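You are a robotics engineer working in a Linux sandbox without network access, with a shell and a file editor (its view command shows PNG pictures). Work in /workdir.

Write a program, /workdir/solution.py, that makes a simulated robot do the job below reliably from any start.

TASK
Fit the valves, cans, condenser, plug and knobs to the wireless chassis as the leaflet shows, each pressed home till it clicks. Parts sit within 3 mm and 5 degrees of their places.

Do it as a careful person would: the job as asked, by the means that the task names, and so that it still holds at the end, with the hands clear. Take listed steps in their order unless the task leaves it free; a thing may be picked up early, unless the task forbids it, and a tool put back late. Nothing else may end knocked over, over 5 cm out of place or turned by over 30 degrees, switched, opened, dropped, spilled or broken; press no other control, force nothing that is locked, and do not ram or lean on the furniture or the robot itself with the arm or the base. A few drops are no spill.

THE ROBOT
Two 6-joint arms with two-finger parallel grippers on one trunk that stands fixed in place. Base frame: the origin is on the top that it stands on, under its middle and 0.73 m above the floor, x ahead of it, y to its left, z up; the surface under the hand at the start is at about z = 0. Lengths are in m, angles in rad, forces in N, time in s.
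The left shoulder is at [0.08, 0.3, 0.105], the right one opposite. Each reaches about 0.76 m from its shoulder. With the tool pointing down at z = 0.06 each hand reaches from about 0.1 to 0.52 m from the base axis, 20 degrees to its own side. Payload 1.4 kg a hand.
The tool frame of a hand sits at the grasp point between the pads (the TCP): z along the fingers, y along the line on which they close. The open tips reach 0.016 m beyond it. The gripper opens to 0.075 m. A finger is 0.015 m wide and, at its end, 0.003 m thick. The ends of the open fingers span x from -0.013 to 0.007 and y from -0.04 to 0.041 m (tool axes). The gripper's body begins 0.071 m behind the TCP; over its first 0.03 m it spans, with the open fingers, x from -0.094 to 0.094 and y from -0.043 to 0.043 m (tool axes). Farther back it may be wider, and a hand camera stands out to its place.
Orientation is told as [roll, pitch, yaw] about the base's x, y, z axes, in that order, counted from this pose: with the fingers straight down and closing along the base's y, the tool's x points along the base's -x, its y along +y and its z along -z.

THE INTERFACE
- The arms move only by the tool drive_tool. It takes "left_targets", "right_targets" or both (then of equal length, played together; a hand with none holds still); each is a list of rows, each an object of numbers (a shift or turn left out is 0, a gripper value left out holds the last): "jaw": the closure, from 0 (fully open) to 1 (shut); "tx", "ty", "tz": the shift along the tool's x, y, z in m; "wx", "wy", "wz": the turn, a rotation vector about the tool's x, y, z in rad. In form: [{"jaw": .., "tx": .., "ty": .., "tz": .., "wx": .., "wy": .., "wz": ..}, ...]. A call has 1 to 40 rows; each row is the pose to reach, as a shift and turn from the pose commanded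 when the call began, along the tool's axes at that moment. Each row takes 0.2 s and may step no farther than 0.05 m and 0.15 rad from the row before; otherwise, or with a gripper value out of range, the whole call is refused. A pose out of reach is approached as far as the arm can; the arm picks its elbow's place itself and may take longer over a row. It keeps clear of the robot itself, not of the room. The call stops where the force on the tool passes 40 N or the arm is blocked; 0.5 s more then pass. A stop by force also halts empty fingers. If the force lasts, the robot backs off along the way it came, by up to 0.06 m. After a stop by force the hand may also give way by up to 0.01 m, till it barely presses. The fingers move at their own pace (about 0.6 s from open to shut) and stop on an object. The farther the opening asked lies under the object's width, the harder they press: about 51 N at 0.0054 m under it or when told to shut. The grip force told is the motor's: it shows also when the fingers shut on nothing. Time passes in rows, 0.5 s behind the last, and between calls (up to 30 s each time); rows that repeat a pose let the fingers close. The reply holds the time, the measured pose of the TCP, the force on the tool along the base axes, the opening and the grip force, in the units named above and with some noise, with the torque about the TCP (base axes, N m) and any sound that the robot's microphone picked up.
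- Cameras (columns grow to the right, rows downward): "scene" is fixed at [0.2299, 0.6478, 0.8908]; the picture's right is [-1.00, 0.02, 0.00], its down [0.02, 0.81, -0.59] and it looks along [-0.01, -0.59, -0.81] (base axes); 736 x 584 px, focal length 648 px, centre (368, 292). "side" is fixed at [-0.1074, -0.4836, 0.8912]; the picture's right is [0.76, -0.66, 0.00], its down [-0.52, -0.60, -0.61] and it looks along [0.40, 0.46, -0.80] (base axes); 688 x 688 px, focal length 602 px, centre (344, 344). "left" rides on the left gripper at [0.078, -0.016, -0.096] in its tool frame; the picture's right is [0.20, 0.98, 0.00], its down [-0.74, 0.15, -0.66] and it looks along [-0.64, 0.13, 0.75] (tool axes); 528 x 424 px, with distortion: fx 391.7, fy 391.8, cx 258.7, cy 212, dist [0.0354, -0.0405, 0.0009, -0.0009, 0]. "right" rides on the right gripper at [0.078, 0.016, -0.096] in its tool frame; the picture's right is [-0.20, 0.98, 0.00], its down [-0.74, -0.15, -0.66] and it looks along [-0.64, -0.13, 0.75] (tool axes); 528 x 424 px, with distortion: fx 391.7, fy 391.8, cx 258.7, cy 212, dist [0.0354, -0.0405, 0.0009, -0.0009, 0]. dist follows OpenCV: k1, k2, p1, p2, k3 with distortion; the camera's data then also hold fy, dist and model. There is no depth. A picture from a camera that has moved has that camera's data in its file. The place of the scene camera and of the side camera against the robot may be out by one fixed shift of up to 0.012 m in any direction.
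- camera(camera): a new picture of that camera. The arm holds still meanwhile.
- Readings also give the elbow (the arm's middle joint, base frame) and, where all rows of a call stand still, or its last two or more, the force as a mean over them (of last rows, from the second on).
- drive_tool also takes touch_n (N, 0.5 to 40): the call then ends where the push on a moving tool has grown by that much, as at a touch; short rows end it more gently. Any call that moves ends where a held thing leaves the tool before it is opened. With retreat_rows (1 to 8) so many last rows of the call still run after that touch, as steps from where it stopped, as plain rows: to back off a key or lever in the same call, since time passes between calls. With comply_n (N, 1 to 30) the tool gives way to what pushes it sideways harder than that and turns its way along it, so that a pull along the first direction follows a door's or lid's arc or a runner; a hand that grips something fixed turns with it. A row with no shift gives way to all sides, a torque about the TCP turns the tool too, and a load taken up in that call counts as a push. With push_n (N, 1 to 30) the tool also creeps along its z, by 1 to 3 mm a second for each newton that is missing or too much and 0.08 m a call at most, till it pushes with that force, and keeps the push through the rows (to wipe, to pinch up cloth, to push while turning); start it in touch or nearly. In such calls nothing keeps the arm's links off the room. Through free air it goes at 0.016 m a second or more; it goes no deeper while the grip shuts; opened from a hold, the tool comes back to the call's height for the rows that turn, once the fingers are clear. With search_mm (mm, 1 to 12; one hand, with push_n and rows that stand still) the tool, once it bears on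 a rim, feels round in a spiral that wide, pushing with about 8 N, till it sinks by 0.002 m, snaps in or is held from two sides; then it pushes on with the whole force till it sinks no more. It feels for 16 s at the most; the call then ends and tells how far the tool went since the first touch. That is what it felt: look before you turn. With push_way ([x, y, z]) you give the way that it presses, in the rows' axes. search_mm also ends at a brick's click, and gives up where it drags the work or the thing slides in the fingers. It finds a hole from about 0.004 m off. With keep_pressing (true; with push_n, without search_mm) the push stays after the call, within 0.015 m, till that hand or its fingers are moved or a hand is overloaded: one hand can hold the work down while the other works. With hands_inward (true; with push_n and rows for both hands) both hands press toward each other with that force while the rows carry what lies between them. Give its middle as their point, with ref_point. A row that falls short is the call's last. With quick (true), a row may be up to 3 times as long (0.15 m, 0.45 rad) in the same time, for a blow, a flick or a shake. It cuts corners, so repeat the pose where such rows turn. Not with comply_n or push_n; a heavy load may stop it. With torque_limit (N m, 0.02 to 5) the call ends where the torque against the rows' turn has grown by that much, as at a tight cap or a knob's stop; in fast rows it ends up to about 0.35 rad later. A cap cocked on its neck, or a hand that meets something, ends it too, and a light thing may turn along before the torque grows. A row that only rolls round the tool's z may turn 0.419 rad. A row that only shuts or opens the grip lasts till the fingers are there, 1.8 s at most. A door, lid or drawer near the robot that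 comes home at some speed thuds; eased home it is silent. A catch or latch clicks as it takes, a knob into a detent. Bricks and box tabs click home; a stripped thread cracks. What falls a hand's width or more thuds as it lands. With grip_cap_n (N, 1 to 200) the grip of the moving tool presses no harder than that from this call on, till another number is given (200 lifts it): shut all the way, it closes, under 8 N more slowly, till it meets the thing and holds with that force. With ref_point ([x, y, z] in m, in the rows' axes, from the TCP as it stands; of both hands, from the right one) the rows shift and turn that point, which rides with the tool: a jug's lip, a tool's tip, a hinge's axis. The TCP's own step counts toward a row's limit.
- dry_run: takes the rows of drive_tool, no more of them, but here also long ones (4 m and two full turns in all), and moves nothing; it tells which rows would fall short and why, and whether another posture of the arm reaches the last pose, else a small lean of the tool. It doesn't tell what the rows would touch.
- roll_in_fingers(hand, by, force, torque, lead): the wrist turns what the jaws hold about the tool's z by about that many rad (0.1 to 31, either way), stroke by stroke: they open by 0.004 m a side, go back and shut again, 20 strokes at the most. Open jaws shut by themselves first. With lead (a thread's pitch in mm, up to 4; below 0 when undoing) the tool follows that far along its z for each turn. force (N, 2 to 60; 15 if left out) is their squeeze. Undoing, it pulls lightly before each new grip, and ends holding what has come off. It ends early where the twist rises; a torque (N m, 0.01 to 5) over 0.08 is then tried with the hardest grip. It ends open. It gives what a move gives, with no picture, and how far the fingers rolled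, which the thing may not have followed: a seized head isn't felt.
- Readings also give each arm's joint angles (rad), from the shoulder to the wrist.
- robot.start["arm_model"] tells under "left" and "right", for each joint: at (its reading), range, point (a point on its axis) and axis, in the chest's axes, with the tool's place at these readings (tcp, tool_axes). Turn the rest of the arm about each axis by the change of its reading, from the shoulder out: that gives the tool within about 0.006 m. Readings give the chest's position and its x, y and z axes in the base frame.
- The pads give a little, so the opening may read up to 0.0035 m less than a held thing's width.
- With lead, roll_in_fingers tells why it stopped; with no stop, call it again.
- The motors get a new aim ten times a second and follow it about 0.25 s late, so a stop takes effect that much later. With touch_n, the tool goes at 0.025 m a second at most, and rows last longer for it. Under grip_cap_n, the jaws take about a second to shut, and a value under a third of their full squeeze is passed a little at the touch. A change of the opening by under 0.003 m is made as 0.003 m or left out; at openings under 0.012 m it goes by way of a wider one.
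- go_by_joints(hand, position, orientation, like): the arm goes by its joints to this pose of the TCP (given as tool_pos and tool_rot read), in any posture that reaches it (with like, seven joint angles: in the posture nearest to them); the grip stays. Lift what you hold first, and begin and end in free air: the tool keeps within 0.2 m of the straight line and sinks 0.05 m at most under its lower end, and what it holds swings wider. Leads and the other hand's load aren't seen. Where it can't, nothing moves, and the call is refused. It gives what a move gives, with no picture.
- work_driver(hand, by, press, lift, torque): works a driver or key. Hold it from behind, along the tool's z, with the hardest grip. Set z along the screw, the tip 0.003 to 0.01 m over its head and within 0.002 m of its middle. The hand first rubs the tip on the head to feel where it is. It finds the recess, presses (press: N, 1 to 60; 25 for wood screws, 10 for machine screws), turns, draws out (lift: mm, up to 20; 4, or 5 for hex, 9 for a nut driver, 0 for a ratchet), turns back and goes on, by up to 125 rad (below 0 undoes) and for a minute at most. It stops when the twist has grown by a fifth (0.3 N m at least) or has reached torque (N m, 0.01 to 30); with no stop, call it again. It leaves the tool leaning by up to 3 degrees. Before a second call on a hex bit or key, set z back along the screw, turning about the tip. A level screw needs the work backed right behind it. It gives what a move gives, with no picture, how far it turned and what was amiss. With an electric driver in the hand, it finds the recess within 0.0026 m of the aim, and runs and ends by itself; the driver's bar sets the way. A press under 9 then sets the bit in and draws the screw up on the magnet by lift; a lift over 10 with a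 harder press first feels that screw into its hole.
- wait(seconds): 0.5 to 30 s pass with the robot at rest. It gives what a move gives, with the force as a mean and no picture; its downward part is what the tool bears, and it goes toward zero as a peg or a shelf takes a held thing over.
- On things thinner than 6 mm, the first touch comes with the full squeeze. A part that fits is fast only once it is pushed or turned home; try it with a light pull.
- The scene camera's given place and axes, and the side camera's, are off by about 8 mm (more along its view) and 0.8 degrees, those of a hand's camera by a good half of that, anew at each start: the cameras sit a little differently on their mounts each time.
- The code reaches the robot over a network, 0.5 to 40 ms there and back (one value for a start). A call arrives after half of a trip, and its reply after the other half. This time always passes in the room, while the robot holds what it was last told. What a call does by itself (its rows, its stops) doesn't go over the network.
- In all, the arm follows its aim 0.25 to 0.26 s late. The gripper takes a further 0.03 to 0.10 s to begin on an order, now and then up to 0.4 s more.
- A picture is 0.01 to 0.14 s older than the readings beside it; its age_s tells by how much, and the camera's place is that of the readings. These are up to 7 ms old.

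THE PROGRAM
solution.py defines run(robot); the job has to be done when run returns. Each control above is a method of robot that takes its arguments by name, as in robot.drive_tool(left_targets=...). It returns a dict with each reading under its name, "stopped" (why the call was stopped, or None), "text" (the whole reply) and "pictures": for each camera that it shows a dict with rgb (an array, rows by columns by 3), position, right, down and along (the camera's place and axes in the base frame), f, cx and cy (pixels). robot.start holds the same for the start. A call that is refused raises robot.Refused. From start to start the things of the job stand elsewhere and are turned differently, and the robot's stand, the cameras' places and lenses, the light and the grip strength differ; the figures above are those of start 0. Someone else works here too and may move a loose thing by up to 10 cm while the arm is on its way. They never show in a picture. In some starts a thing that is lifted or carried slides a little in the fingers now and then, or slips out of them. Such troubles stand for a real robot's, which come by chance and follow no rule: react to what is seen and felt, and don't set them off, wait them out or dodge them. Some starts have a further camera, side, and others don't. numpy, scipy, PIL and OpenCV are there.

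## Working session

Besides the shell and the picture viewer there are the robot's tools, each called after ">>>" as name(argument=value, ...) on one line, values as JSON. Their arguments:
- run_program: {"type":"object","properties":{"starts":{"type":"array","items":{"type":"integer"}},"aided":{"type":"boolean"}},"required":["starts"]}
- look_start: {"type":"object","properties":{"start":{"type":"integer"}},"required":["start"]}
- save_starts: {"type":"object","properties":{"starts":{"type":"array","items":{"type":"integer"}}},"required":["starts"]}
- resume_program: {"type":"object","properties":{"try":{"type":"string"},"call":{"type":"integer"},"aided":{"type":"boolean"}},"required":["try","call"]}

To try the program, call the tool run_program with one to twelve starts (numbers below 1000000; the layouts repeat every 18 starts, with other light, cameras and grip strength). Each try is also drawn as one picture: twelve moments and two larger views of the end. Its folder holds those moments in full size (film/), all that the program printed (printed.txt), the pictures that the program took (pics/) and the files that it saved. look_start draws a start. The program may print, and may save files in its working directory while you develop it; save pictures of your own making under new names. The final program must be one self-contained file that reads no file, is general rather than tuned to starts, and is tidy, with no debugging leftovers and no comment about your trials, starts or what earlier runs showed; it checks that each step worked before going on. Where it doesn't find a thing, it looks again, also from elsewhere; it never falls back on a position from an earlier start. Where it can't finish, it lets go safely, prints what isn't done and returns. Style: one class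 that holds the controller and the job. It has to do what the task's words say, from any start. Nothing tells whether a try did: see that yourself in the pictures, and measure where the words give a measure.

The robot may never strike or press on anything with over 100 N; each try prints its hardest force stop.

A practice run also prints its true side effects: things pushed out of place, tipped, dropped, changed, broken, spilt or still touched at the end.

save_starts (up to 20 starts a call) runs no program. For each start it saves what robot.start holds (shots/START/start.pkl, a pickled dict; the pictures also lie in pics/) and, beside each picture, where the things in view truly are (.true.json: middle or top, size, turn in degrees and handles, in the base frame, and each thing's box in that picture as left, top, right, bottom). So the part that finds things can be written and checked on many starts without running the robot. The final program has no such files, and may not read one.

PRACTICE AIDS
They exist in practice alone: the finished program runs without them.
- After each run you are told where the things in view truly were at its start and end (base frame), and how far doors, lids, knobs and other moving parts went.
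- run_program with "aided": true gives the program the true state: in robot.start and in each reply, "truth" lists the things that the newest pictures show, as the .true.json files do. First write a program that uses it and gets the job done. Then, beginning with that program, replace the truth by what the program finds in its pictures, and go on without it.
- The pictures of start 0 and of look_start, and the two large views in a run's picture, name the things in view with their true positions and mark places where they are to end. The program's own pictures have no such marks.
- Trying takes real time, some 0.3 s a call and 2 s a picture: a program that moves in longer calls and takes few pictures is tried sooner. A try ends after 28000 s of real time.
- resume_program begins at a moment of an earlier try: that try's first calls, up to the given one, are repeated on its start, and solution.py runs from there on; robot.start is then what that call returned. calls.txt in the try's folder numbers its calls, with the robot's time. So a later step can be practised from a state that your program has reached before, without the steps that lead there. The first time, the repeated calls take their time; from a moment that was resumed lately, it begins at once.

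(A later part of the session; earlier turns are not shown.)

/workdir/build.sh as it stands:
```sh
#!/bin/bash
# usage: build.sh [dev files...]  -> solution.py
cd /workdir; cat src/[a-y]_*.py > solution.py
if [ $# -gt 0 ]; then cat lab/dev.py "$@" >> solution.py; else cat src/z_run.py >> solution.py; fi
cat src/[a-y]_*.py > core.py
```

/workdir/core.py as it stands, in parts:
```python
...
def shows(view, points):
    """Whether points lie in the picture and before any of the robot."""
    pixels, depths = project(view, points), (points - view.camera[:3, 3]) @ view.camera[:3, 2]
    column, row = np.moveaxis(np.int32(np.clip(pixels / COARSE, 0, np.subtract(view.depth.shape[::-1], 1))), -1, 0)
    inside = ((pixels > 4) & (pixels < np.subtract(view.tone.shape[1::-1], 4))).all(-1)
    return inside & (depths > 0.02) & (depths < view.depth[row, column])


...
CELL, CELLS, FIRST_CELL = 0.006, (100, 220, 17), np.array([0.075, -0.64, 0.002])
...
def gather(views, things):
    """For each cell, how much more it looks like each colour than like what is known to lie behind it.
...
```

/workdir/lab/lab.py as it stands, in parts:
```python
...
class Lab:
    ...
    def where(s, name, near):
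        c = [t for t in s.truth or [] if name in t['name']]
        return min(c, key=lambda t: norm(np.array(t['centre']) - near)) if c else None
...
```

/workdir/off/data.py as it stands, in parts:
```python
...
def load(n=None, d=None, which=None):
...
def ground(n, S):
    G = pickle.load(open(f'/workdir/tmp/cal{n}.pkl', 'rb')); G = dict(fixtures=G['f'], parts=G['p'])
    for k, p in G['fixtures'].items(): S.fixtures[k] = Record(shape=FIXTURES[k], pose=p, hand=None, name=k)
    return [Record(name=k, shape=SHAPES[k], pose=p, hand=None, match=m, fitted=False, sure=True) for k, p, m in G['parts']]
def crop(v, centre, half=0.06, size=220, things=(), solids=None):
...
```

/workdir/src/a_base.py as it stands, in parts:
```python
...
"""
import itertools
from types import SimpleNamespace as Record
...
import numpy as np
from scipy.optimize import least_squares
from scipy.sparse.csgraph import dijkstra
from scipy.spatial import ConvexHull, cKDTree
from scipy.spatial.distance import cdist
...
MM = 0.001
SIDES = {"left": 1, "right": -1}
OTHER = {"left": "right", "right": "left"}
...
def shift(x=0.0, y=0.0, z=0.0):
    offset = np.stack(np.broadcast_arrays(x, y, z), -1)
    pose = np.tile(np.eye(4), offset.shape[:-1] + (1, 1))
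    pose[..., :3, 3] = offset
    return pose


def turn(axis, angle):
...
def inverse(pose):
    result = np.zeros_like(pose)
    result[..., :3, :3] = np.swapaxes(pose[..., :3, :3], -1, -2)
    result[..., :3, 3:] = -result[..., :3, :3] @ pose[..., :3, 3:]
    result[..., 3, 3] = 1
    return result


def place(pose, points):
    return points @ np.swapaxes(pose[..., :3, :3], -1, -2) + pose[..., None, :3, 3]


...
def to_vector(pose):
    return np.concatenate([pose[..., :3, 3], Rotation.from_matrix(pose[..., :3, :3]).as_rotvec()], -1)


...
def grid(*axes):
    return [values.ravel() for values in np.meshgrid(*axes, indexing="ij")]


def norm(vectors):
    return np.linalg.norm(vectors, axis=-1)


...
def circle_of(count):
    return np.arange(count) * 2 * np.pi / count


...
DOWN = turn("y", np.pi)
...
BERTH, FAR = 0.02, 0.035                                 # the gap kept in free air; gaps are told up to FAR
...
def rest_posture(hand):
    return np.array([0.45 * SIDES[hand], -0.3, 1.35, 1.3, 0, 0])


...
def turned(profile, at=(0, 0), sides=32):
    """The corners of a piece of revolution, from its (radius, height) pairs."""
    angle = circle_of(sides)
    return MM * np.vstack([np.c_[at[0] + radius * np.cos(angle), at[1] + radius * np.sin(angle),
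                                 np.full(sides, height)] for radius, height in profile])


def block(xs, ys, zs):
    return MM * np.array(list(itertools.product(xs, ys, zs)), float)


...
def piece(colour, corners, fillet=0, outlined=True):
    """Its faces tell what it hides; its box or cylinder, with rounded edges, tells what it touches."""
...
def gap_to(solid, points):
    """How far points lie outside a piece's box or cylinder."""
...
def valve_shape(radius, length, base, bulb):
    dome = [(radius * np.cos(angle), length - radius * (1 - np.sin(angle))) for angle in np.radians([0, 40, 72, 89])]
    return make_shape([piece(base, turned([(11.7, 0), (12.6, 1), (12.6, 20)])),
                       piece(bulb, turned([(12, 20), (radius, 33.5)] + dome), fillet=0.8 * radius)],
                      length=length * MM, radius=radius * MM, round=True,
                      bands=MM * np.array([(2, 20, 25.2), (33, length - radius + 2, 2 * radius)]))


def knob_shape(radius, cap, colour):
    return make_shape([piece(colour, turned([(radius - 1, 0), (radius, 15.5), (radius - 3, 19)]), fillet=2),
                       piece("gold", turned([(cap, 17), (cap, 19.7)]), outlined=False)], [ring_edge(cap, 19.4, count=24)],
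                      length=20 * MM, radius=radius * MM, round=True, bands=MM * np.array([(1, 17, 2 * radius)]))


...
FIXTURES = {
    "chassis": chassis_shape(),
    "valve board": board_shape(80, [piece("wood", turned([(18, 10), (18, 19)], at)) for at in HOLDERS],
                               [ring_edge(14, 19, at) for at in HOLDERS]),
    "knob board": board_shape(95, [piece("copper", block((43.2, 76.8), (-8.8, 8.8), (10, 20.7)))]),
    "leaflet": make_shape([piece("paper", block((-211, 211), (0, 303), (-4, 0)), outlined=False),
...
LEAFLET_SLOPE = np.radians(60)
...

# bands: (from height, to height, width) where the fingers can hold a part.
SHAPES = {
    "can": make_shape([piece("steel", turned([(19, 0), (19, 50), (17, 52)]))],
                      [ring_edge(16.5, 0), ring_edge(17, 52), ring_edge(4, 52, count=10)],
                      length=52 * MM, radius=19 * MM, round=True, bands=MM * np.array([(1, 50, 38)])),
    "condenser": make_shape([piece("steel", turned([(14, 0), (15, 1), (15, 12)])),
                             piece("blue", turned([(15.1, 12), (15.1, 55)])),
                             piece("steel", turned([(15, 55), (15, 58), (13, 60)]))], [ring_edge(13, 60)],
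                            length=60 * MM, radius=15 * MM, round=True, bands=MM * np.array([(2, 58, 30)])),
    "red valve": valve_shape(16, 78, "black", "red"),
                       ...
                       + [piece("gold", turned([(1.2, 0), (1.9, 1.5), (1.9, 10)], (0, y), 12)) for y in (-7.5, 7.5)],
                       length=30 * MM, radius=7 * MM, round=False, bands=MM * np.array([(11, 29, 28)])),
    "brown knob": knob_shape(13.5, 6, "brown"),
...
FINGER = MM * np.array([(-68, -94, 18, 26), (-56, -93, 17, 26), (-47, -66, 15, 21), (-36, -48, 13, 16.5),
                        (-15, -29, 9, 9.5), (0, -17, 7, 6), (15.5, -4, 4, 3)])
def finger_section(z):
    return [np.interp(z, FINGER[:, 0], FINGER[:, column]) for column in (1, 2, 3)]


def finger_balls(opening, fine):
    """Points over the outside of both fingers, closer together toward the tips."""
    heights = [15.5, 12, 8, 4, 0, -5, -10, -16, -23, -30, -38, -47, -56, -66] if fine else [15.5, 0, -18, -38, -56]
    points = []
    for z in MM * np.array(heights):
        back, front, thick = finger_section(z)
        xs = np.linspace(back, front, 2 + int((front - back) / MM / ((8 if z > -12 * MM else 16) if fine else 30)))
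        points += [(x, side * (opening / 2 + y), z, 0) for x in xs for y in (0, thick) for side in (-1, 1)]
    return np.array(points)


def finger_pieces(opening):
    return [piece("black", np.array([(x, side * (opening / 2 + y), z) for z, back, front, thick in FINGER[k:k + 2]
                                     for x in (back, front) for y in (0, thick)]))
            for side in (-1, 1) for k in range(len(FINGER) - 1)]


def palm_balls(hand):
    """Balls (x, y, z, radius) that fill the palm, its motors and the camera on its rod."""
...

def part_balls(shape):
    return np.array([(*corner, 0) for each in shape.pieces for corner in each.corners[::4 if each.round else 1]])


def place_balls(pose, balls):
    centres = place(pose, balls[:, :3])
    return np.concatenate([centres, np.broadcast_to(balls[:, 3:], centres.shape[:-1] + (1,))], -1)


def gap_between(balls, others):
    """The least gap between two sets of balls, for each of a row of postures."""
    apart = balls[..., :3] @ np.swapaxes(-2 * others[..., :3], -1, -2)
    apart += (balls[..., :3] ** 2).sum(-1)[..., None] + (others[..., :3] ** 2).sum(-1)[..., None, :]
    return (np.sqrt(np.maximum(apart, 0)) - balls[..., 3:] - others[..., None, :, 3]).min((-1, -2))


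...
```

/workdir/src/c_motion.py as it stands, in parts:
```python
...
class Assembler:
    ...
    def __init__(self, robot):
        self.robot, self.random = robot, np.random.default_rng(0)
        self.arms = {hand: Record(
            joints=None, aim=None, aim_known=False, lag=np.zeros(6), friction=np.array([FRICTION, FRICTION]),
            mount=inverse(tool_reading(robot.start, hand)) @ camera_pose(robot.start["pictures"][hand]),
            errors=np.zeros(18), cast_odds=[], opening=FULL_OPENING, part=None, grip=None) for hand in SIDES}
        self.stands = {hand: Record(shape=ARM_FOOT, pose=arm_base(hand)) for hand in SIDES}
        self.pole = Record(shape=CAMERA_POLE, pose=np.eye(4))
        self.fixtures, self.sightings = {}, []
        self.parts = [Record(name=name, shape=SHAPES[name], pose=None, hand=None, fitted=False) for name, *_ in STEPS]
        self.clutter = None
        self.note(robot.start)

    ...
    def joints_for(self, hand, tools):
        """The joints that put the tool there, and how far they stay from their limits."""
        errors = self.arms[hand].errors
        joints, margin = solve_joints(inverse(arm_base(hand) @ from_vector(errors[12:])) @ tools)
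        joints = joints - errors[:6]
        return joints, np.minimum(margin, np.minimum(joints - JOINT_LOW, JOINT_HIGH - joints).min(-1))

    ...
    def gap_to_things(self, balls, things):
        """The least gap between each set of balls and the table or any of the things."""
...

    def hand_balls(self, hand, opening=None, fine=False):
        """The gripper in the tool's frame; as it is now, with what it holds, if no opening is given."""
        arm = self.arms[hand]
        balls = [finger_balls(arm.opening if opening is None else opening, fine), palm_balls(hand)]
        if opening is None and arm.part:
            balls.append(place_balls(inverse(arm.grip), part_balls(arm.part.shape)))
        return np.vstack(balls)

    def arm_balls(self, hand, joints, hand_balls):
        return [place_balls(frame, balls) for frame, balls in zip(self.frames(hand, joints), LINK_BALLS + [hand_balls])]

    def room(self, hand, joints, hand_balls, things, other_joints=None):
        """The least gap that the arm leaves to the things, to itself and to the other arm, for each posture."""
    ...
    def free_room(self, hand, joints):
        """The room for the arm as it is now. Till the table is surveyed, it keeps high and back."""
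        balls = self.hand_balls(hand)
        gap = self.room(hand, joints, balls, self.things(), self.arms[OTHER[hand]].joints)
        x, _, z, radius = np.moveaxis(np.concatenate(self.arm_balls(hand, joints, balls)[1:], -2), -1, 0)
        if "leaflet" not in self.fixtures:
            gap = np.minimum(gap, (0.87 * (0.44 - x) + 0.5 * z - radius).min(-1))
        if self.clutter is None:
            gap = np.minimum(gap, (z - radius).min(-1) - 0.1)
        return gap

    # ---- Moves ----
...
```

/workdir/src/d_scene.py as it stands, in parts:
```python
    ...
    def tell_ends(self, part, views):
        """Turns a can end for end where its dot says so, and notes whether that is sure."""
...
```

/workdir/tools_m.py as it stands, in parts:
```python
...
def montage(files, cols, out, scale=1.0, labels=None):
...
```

```bash
cd /workdir
python3 - <<'E'
s=open('src/a_base.py').read()
s=s.replace('''                      length=length * MM, radius=radius * MM, round=True,
                      bands=MM * np.array([(2, 20, 25.2), (33, length - radius + 2, 2 * radius)]))''','''                      length=length * MM, round=True, sides=[[(12.6, 0), (12.6, 20), (12.6, 22), (radius, 33.5)] + dome])''')
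s=s.replace('''                      length=20 * MM, radius=radius * MM, round=True, bands=MM * np.array([(1, 17, 2 * radius)]))''','''                      length=20 * MM, round=True, sides=[[(radius, 0), (radius, 16), (radius - 3, 20)]])''')
s=s.replace("# bands: (from height, to height, width) where the fingers can hold a part.","# sides: the (half width, height) pairs that the fingers meet, closing along the part's y and, if that differs, its x.")
s=s.replace("length=52 * MM, radius=19 * MM, round=True, bands=MM * np.array([(1, 50, 38)])),","length=52 * MM, round=True, sides=[[(19, 0), (19, 50), (17, 52)]]),")
s=s.replace("length=60 * MM, radius=15 * MM, round=True, bands=MM * np.array([(2, 58, 30)])),","length=60 * MM, round=True, sides=[[(15, 0), (15, 58), (13, 60)]]),")
s=s.replace("length=30 * MM, radius=7 * MM, round=False, bands=MM * np.array([(11, 29, 28)])),","length=30 * MM, sides=[[(0, 9), (half, 10), (half, 30)] for half in (14, 7)]),")
a=s.index('def finger_balls'); b=s.index('def finger_pieces')
s=s[:a]+'''def finger_marks(heights, spacing):
    """Points over both fingers, closer together toward the tips: x, side, whether outside, thickness, z."""
    marks = []
    for z in MM * np.array(heights):
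        back, front, thick = finger_section(z)
        xs = np.linspace(back, front, 2 + int((front - back) / MM / (spacing if z > -12 * MM else 2 * spacing)))
        marks += [(x, side, outside, thick, z) for x in xs for outside in (0, 1) for side in (-1, 1)]
    return np.array(marks).T


FINE_MARKS = finger_marks([15.5, 10, 4, -3, -11, -20, -30, -42, -56], 10)
COARSE_MARKS = finger_marks([15.5, 0, -18, -38, -56], 20)


def finger_balls(opening, marks=COARSE_MARKS, swept=0.0):
    """The fingers at each opening, as balls of no size; their outsides lie farther out by what they sweep."""
    x, side, outside, thick, z = marks
    y = side * (np.asarray(opening)[..., None] / 2 + outside * (thick + swept))
    return np.stack(np.broadcast_arrays(x, y, z, 0.0), -1)


'''+s[b:]
s=s.replace('''def part_balls(shape):''','''PALM = [piece("black", corners, fillet) for corners, fillet in (
    (block((-97, 21), (-46, 46), (-88, -57)), 4), (turned([(33, -205), (33, -80)], (-44, 0)), 0),
    (block((-20, 105), (-34, 34), (-126, -88)), 10))]


def gap_to_gripper(balls, opening, swept):
    """The least gap between each set of balls, given in the tool's frame, and the gripper."""
    x, y, z, radius = np.moveaxis(balls, -1, 0)
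    back, front, thick = finger_section(z)
    aside = np.abs(y) - opening[..., None] / 2
    beyond = np.stack([np.maximum(0.75 * (back - x), x - front), np.maximum(-aside, aside - thick - swept),
                       np.maximum(z - FINGER[-1, 0], FINGER[0, 0] - z)], -1)
    gaps = norm(np.maximum(beyond, 0)) + np.minimum(beyond.max(-1), 0)
    return (np.min([gaps] + [gap_to(each, balls[..., :3]) for each in PALM], 0) - radius).min(-1)


def part_balls(shape):''')
s=s.replace('''    centres = place(pose, balls[:, :3])
    return np.concatenate([centres, np.broadcast_to(balls[:, 3:], centres.shape[:-1] + (1,))], -1)''','''    centres = place(pose, balls[..., :3])
    return np.concatenate([centres, np.broadcast_to(balls[..., 3:], centres.shape[:-1] + (1,))], -1)''')
open('src/a_base.py','w').write(s)
s=open('src/c_motion.py').read()
s=s.replace("def hand_balls(self, hand, opening=None, fine=False):","def hand_balls(self, hand, opening=None):").replace("finger_balls(arm.opening if opening is None else opening, fine)","finger_balls(arm.opening if opening is None else opening)")
s=s.replace('''        if self.clutter is None:
            gap = np.minimum(gap, (z - radius).min(-1) - 0.1)
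        return gap
''','''        return np.minimum(gap, self.gap_to_clutter(np.stack([x, y, z, radius], -1)))

    def gap_to_clutter(self, balls):
        """The least gap between each set of balls and whatever else lies on the table."""
        if self.clutter is None:
            return (balls[..., 2] - balls[..., 3]).min(-1) - 0.1
        index = np.clip(np.round((balls[..., :3] - FIRST_CELL) / CELL), 0, np.subtract(CELLS, 1)).astype(int)
        outside = np.maximum(norm(balls[..., :3] - FIRST_CELL - CELL * index) - CELL, 0)
        gaps = self.clutter[tuple(np.moveaxis(index, -1, 0))]
        return (np.where(gaps > 0, np.hypot(gaps, outside), gaps + outside) - balls[..., 3]).min(-1)
''').replace("        x, _, z, radius = np.moveaxis","        x, y, z, radius = np.moveaxis")
open('src/c_motion.py','w').write(s)
s=open('src/d_scene.py').read()
s+='''
    def map_clutter(self, views):
        """Notes how far each cell is from the heaps of cells through which nothing known shows."""
        cells = gather(views, self.things())
        filled = ndimage.binary_opening((cells.seen > 0.5) & (cells.colours[..., 0] < 0.15), np.ones((3, 3, 2)))
        filled &= np.cumsum((cells.seen > 0.5) & ~filled, axis=2) < 5
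        filled[..., 12:] = False
        self.clutter = CELL * (ndimage.distance_transform_edt(~filled) - ndimage.distance_transform_edt(filled))
'''
open('src/d_scene.py','w').write(s)
s=open('src/a_base.py').read()
s=s.replace("from scipy.optimize","from scipy import ndimage\nfrom scipy.optimize").replace("ConvexHull, cKDTree","ConvexHull")
open('src/a_base.py','w').write(s)
E
cat > src/b_xgrips.py <<'E'


# ---- Grips. A grip is the tool's pose in the part's frame ----

SWEEP = 0.003   # the least that each finger stands off a part before it closes


def tightness(gap, wanted, least):
    """A cost that grows as a gap falls under what is wanted, and has no end under the least."""
    return np.where(gap < least, np.inf, np.maximum(1 - gap / wanted, 0) ** 2)


def judge_grips(shape, poses):
    """The opening of each grip, and a cost for how little of the part the pads hold."""
    heights = np.arange(0.5, shape.length / MM, 1.0)
    halves = MM * np.array([np.interp(heights, *np.transpose(side)[::-1]) for side in shape.sides])
    halves = halves[(np.abs(poses[:, 0, 1]) > 0.7) * (len(halves) - 1)]
    x, _, z = np.moveaxis(place(inverse(poses), MM * heights[:, None] * (0, 0, 1)), -1, 0)
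    back, front, _ = finger_section(z)
    inset = np.minimum(np.minimum(x - back, front - x), FINGER[-1, 0] - z)
    half = (halves * (inset > -0.002)).max(1)
    held = ((inset > 0.0015) & (x > -0.012) & (z > -0.018) & (halves > half[:, None] - 0.0005)).sum(1)
    palm = np.min([gap_to(each, place(inverse(poses), part_balls(shape)[:, :3])).min(-1) for each in PALM], 0)
    return 2 * half, 2 * tightness(held * (half > 0), 18, 5) + tightness(palm, 0.015, 0.006)


@functools.cache
def grips_of(name):
    """All sound grips of a part, but for its spin. Slant is the angle between tool and part, nought from the top."""
    shape = SHAPES[name]
    height, slant, depth, spin = grid(np.arange(0.002, shape.length, 0.003 if shape.length < 0.04 else 0.005),
                                      np.radians(np.arange(-180, 180, 10)), (0, -0.004, -0.008, -0.011),
                                      np.pi / 2 * np.arange(len(shape.sides)))
    poses = shift(z=height) @ turn("z", spin) @ DOWN @ turn("y", -slant) @ shift(z=depth)
    widths, costs = judge_grips(shape, poses)
    sound = np.isfinite(costs) & ((np.abs(np.sin(slant)) > 0.4) | (depth == 0) | (shape.length < 0.04))
    return grip_table(shape, poses[sound])


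def grip_table(shape, poses):
    widths, costs = judge_grips(shape, poses)
    return Record(poses=poses, widths=widths, costs=costs, slants=np.arctan2(-poses[:, 2, 0], -poses[:, 2, 2]))


def spins_of(shape, count):
    """Turns about a part's axis that leave it as it was."""
    return turn("z", circle_of(count if shape.round else 2))


def spread_out(grips, costs, count):
    """The cheapest grips that differ from each other."""
    marks, costs, chosen = place(grips.poses, np.array([(0, 0, 0), (0.02, 0, -0.03)])), costs.copy(), []
    while len(chosen) < count and np.isfinite(costs.min()):
        chosen.append(costs.argmin())
        apart = norm(marks - marks[chosen[-1]]).max(1)
        costs += np.where(apart < 0.003, np.inf, 0.5 * np.exp(-(apart / 0.012) ** 2))
    return np.array(chosen, int)


def gap_in_passing(giver, first, second, first_widths, second_widths):
    """The least gap between two grippers with these poses in one frame."""
    gaps = []
    for hand, pose, own, other in ((giver, inverse(second) @ first, first_widths, second_widths),
                                   (OTHER[giver], inverse(first) @ second, second_widths, first_widths)):
        balls = [place_balls(pose, each) for each in (finger_balls(own, FINE_MARKS, SWEEP), palm_balls(hand)[::2])]
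        gaps.append(gap_to_gripper(np.float32(np.concatenate(balls, -2)), np.float32(other), SWEEP))
    return np.minimum(*gaps)
E
sed -i 's/^import itertools/import functools\nimport itertools/' src/a_base.py
cat > src/e_plan.py <<'E'

    # ---- Planning: how to take a part, to pass it on and to put it in ----

    def path_costs(self, hand, paths, widths, things, costs, groups):
        """Adds to each cost that of leading the hand along a path which starts at a grip.

        Of each group of paths only the cheapest is kept. Also tells the gap beside the fingers.
        """
        joints, margin = self.joints_for(hand, paths)
        costs, beside = costs + 3 * tightness(margin.min(1), 0.2, 0.03), np.zeros(len(costs))
        for steps, wanted in ((slice(0, 1), 0.0045), (slice(1, None), 0.008)):
            live = np.flatnonzero(np.isfinite(costs))
            for some in np.array_split(live, 1 + len(live) // 1000) if len(live) else ():
                fingers = place_balls(paths[some, steps], finger_balls(widths[some], FINE_MARKS, SWEEP)[:, None])
                beside[some] = self.gap_to_things(fingers, things).min(1)
                costs[some] += self.caution * tightness(beside[some], wanted, self.least_gap)
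                costs[some] += np.clip(-self.gap_to_clutter(fingers[:, 0]) / 0.015 + 0.3, 0, 2)
        live = np.flatnonzero(np.isfinite(costs))
        for some in np.array_split(live, 1 + len(live) // 1000) if len(live) else ():
            ends = joints[some][:, [0, -1]]
            gap = self.room(hand, ends, palm_balls(hand), things, rest_posture(OTHER[hand])).min(1)
            costs[some] += 4 * tightness(gap, 0.018, 0.004)
            palm = place_balls(paths[some, 0], palm_balls(hand))
            costs[some] += np.clip(-self.gap_to_clutter(palm) / 0.015 + 0.3, 0, 3)
        best = costs.reshape(groups, -1).argmin(1) + np.arange(groups) * (len(costs) // groups)
        return Record(costs=costs[best], tools=paths[best, 0], beside=beside[best])

    def pick_costs(self, hand, part, grips):
        """For each grip, the cheapest way to reach it where the part lies and to lift the part."""
        tools = (part.pose @ spins_of(part.shape, 24) @ grips.poses[:, None]).reshape(-1, 4, 4)
        paths = np.stack([tools, tools @ shift(z=-0.006), tools @ shift(z=-0.02), shift(z=0.02) @ tools,
                          shift(z=LIFT) @ tools, tools @ shift(z=-APPROACH)], 1)
        each = len(tools) // len(grips.poses)
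        costs = np.repeat(grips.costs, each) + 0.5 * tightness(-tools[:, 2, 2], 1, 0.45) + 4 * tools[:, 2, 1] ** 2
        costs[np.abs(tools[:, 2, 1]) > 0.6] = np.inf
        for other_hand, tool in part.failed:
            costs += 1.5 * (other_hand == hand) * np.exp(-(norm(to_vector(inverse(tool) @ tools) * (1, 1, 1, .04, .04, .04)) / 0.015) ** 2)
        return self.path_costs(hand, paths, np.repeat(grips.widths, each), self.things(but=[part]), costs, len(grips.poses))

    def put_costs(self, hand, part, grips, goal, rise):
        """For each grip, the cheapest way to lower the part from that height to the goal, and to leave it."""
        tools = (goal @ spins_of(part.shape, 24) @ grips.poses[:, None]).reshape(-1, 4, 4)
        each = len(tools) // len(grips.poses)
        top = np.maximum(rise, np.repeat(part.shape.length + 0.022 - grips.poses[:, 2, 3], each))
        paths = shift(z=np.c_[0 * top, 0 * top + 0.006, top / 2, top]) @ tools[:, None]
        costs = grips.costs + tightness(grips.slants + 0.8, 0.8, 0) + 1.5 * tightness(1.25 - grips.slants, 0.75, 0)
        costs = np.repeat(costs, each)
        live, chassis = np.isfinite(costs), self.fixtures["chassis"]
        seen = place(inverse(tools[live] @ self.arms[hand].mount) @ chassis.pose, chassis.shape.edges[::8, :3])
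        seen = (np.abs(seen[..., 0]) < 0.62 * seen[..., 2]) & (np.abs(seen[..., 1] / seen[..., 2] + 0.22) < 0.28)
        costs[live] += 2 * tightness(seen.mean(1), 0.2, 0)
        return self.path_costs(hand, paths, np.repeat(grips.widths, each), self.things(but=[part]), costs, len(grips.poses))

    def best_pass(self, giver, part, firsts, first_costs, seconds, second_costs):
        """The cheapest way to pass a part from one of the first grips to one of the second, or None."""
        spins = spins_of(part.shape, 12)
        i, j, k = grid(spread_out(firsts, first_costs, 24), spread_out(seconds, second_costs, 30), np.arange(len(spins)))
        first, second, costs = firsts.poses[i], spins[k] @ seconds.poses[j], first_costs[i] + second_costs[j]
        live = np.flatnonzero((first[:, :3, 2] * second[:, :3, 2]).sum(1) < 0.6)
        gaps = np.full(len(i), FAR)
        for most, back_first, back_second in ((None, 0, 0), (600, 0, 0.012), (400, 0.012, 0), (300, 0, 0.03), (200, 0.03, 0)):
            live = live[np.argsort((costs + self.caution * tightness(gaps, 0.011, 0.002))[live])[:most]]
            for some in np.array_split(live, 1 + len(live) // 1000) if len(live) else ():
                gaps[some] = np.minimum(gaps[some], gap_in_passing(
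                    giver, first[some] @ shift(z=-back_first), second[some] @ shift(z=-back_second),
                    firsts.widths[i[some]], seconds.widths[j[some]]))
            live = live[gaps[live] > 0.002]
        costs, best = costs + self.caution * tightness(gaps, 0.011, 0.002), None
        for n in live[np.argsort(costs[live])][:60]:
            if best is None or costs[n] < best.cost - 0.2:
                meeting = self.meeting(giver, first[n], second[n])
                if meeting and (best is None or costs[n] + meeting.cost < best.cost):
                    best = Record(cost=costs[n] + meeting.cost, first=i[n], second=second[n], width=seconds.widths[j[n]],
                                  gap=gaps[n], pose=meeting.pose, why=(first_costs[i[n]], second_costs[j[n]], meeting.cost))
        return best

    def meeting(self, giver, first, second, count=4000):
        """The best pose in the air for a part that both hands hold by these grips, or None."""
        poses = shift(*self.random.uniform((0.2, -0.18, 0.15), (0.44, 0.18, 0.32), (count, 3)).T)
        poses[:, :3, :3] = Rotation.from_quat(self.random.normal(size=(count, 4))).as_matrix()
        costs, postures, things = 3 * (poses[:, 2, 3] - 0.15), {}, self.things()
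        for hand, grip in ((giver, first), (OTHER[giver], second)):
            postures[hand], margin = self.joints_for(hand, poses[:, None] @ grip @ shift(z=[0, -APPROACH]))
            costs += 2 * tightness(margin.min(1), 0.25, 0.05) + 0.5 * np.maximum(np.abs(postures[hand][:, 0, 4]) - 1, 0)
        live = np.argsort(costs)[:min(30, np.isfinite(costs).sum())]
        if not len(live):
            return None
        links = {}
        for hand in SIDES:
            balls = self.hand_balls(hand, 0.05)
            costs[live] += 2 * tightness(self.room(hand, postures[hand][live], balls, things).min(1), FAR, BERTH)
            links[hand] = self.arm_balls(hand, postures[hand][live, 0], balls)
        for hand in SIDES:
            gap = gap_between(np.concatenate(links[hand][:3], -2), np.concatenate(links[OTHER[hand]], -2))
            costs[live] += 2 * tightness(gap, FAR, 0.012)
        best = live[costs[live].argmin()]
        return Record(cost=costs[best], pose=poses[best]) if np.isfinite(costs[best]) else None

    def plan(self, part, goal, rise):
        """The cheapest way to get a part, which lies or is held, to its goal, or None."""
        grips = grips_of(part.name)
        puts = {hand: self.put_costs(hand, part, grips, goal, rise) for hand in SIDES if hand != part.hand}
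        firsts = grip_table(part.shape, self.arms[part.hand].grip[None]) if part.hand else grips
        if part.hand:
            firsts.costs[:] = np.minimum(firsts.costs, 2)
            picks, direct = {part.hand: None}, {part.hand: self.put_costs(part.hand, part, firsts, goal, rise)}
        else:
            picks, direct = {hand: self.pick_costs(hand, part, grips) for hand in SIDES}, puts
        plans = []
        for hand, pick in picks.items():
            costs = (pick.costs if pick else 0) + direct[hand].costs
            plans.append(Record(cost=costs.min(), hand=hand, first=costs.argmin(), passing=None))
        for hand, pick in picks.items():
            costs, later = pick.costs if pick else firsts.costs, puts[OTHER[hand]].costs + PASSING_COST
            if costs.min() + later.min() < min(each.cost for each in plans):
                passing = self.best_pass(hand, part, firsts, costs, grips, later)
                plans += [Record(cost=passing.cost, hand=hand, first=passing.first, passing=passing)] if passing else []
        best = min(plans, key=lambda each: each.cost)
        if not np.isfinite(best.cost):
            self.why = {h: (p and p.costs.min(), direct[h].costs.min()) for h, p in picks.items()}
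            return None
        best.put, best.width, best.grip = direct[best.hand].tools[best.first], firsts.widths[best.first], firsts.poses[best.first]
        if not part.hand:
            best.tool, best.beside = picks[best.hand].tools[best.first], picks[best.hand].beside[best.first]
            best.pick_cost = picks[best.hand].costs[best.first]
        return best
E
python3 - <<'E'
s=open('/workdir/src/b_xgrips.py').read()
s=s.replace("SWEEP = 0.003   # the least that each finger stands off a part before it closes\n","""SWEEP = 0.003        # the least that each finger stands off a part before it closes
APPROACH = 0.055     # the hand comes to a grip in a straight line from so far back
LIFT = 0.05
PASSING_COST = 1.5
""")
open('/workdir/src/b_xgrips.py','w').write(s)
s=open('/workdir/src/c_motion.py').read()
s=s.replace("hand=None, fitted=False) for name","hand=None, fitted=False, failed=[]) for name").replace("        self.clutter = None\n","        self.clutter, self.caution, self.least_gap = None, 4, 0.001\n")
open('/workdir/src/c_motion.py','w').write(s)
s=open('/workdir/off/data.py').read()
s=s.replace("fitted=False, sure=True)","fitted=False, sure=True, failed=[])")
open('/workdir/off/data.py','w').write(s)
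E
./build.sh lab/s1.py; cd off; cat > mkworld.py <<'E'
from data import *
ims=[]
for n in range(18):
    S,V=load(n); P=ground(n,S); S.parts=P; fx=pickle.load(open(f'/workdir/tmp/fx{n}.pkl','rb'))
    S.fixtures['leaflet']=Record(name='leaflet',shape=FIXTURES['leaflet'],pose=fx.get('leaflet',shift(.489,-.012,.004)@turn('z',-np.pi/2)@turn('x',LEAFLET_SLOPE)),hand=None)
    for p in P:
        if p.name=='can': S.tell_ends(p,V)
    S.map_clutter(V); pickle.dump(dict(f={k:f.pose for k,f in S.fixtures.items()},p=[(p.name,p.pose) for p in P],c=np.float32(S.clutter),e={h:a.errors for h,a in S.arms.items()}),open(f'/workdir/tmp/world{n}.pkl','wb'))
    h=((S.clutter<0)*np.arange(1,18)).max(2); im=cv2.resize(cv2.applyColorMap(np.uint8(h*20)[::-1,::-1],cv2.COLORMAP_INFERNO),None,fx=2,fy=2,interpolation=0)
    for t in S.things():
        for e in t.shape.pieces[:2]:
            c=(place(t.pose,e.corners)-FIRST_CELL)/CELL; cv2.polylines(im,[cv2.convexHull(np.int32(np.c_[219.5-c[:,1],99.5-c[:,0]]*2))],True,(0,255,0))
    ims.append(im)
montage(ims,4,'/workdir/tmp/m.png',0.9,list(range(18)))
E
python3 mkworld.py
```

```text
(no output)
```

View /workdir/tmp/m.png

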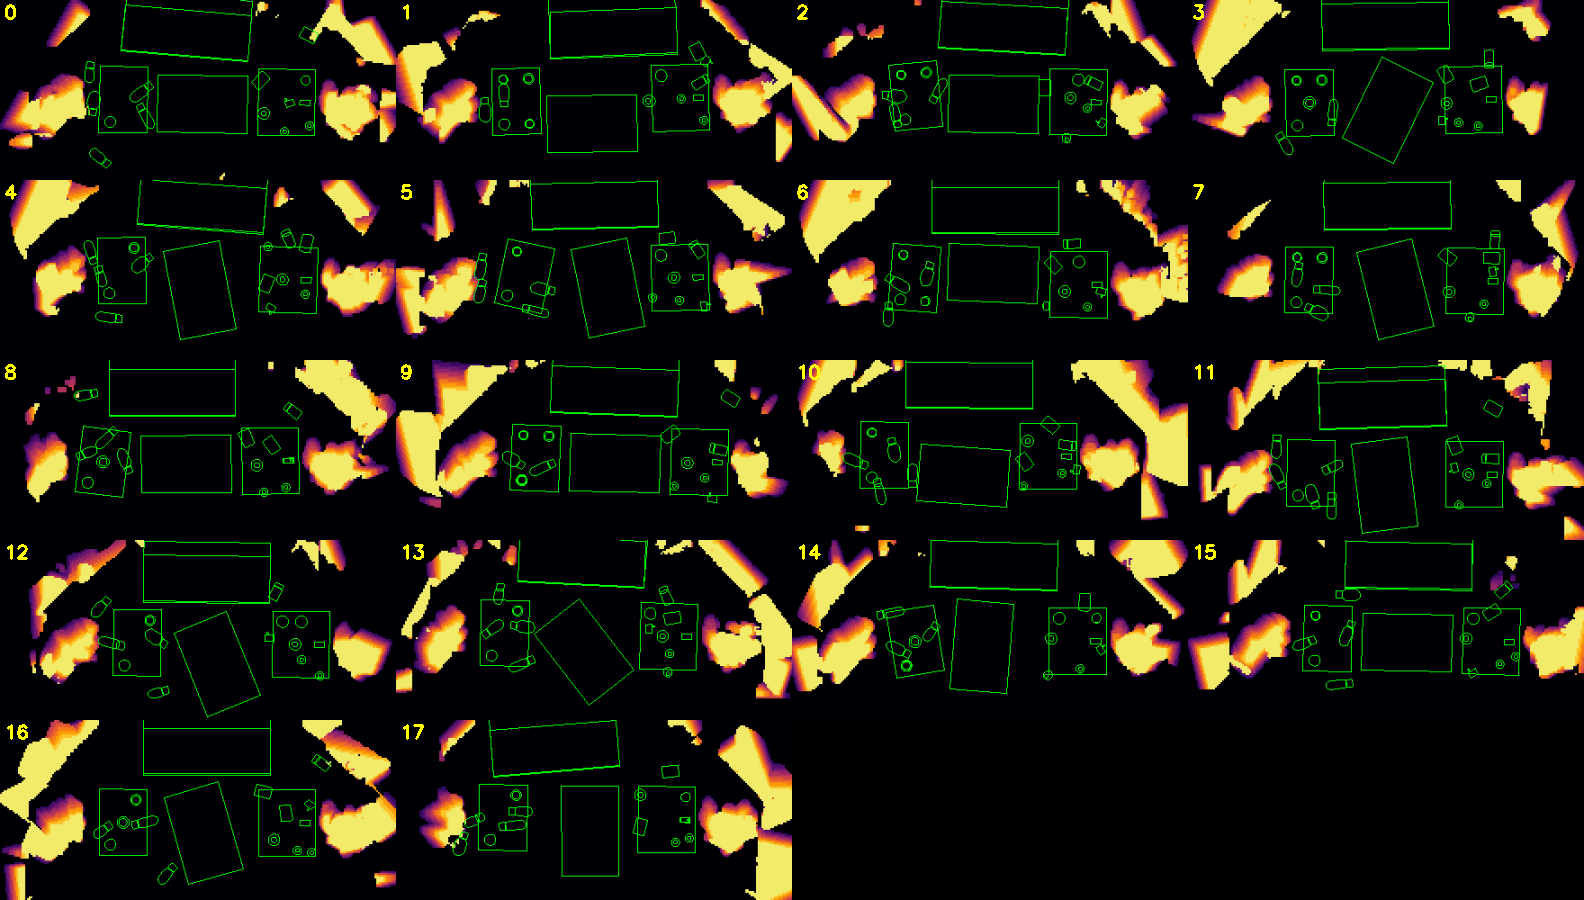

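```bash
cd /workdir; ls; ls src lab off tmp | head -100; wc -l src/*; cat build.sh
```

```text
build.sh
core.py
devlib.py
kin.py
kin0.py
lab
off
pics
rec.py
runs
shots
solution.py
src
start0
tmp
tools_m.py
vis0.py
lab:
a_base_old.py
dev.py
lab.py
mock.py
s1.py
t1.py
t2.py
t3.py
t4.py
t5.py

off:
c1.py
c2.py
col.py
col2.py
col3.py
col4.py
d1.py
d2.py
d3.py
d4.py
d5.py
d6.py
data.py
f1.py
f2.py
f3.py
f4.py
gt.py
mkworld.py
o1.py

src:
a_base.py
b_vision.py
b_wfind.py
b_xgrips.py
c_motion.py
d_scene.py
e_plan.py

tmp:
A.txt
B.txt
X5.pkl
ba.pkl
ba.py
cal.py
cal0.pkl
cal1.pkl
cal10.pkl
cal11.pkl
cal12.pkl
cal13.pkl
cal14.pkl
cal15.pkl
cal16.pkl
cal17.pkl
cal2.pkl
cal3.pkl
cal4.pkl
cal5.pkl
cal6.pkl
cal7.pkl
cal8.pkl
cal9.pkl
col.pkl
fx0.pkl
fx1.pkl
fx10.pkl
fx11.pkl
fx12.pkl
fx13.pkl
fx14.pkl
fx15.pkl
fx16.pkl
fx17.pkl
fx2.pkl
fx3.pkl
fx4.pkl
fx5.pkl
fx6.pkl
fx7.pkl
fx8.pkl
fx9.pkl
gt0.pkl
gt1.pkl
gt10.pkl
gt11.pkl
gt12.pkl
gt13.pkl
gt14.pkl
gt15.pkl
gt16.pkl
gt17.pkl
gt2.pkl
gt3.pkl
gt4.pkl
  409 src/a_base.py
  173 src/b_vision.py
  146 src/b_wfind.py
   70 src/b_xgrips.py
  248 src/c_motion.py
  212 src/d_scene.py
  126 src/e_plan.py
 1384 total
#!/bin/bash
# usage: build.sh [dev files...]  -> solution.py
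cd /workdir; cat src/[a-y]_*.py > solution.py
if [ $# -gt 0 ]; then cat lab/dev.py "$@" >> solution.py; else cat src/z_run.py >> solution.py; fi
cat src/[a-y]_*.py > core.py
```

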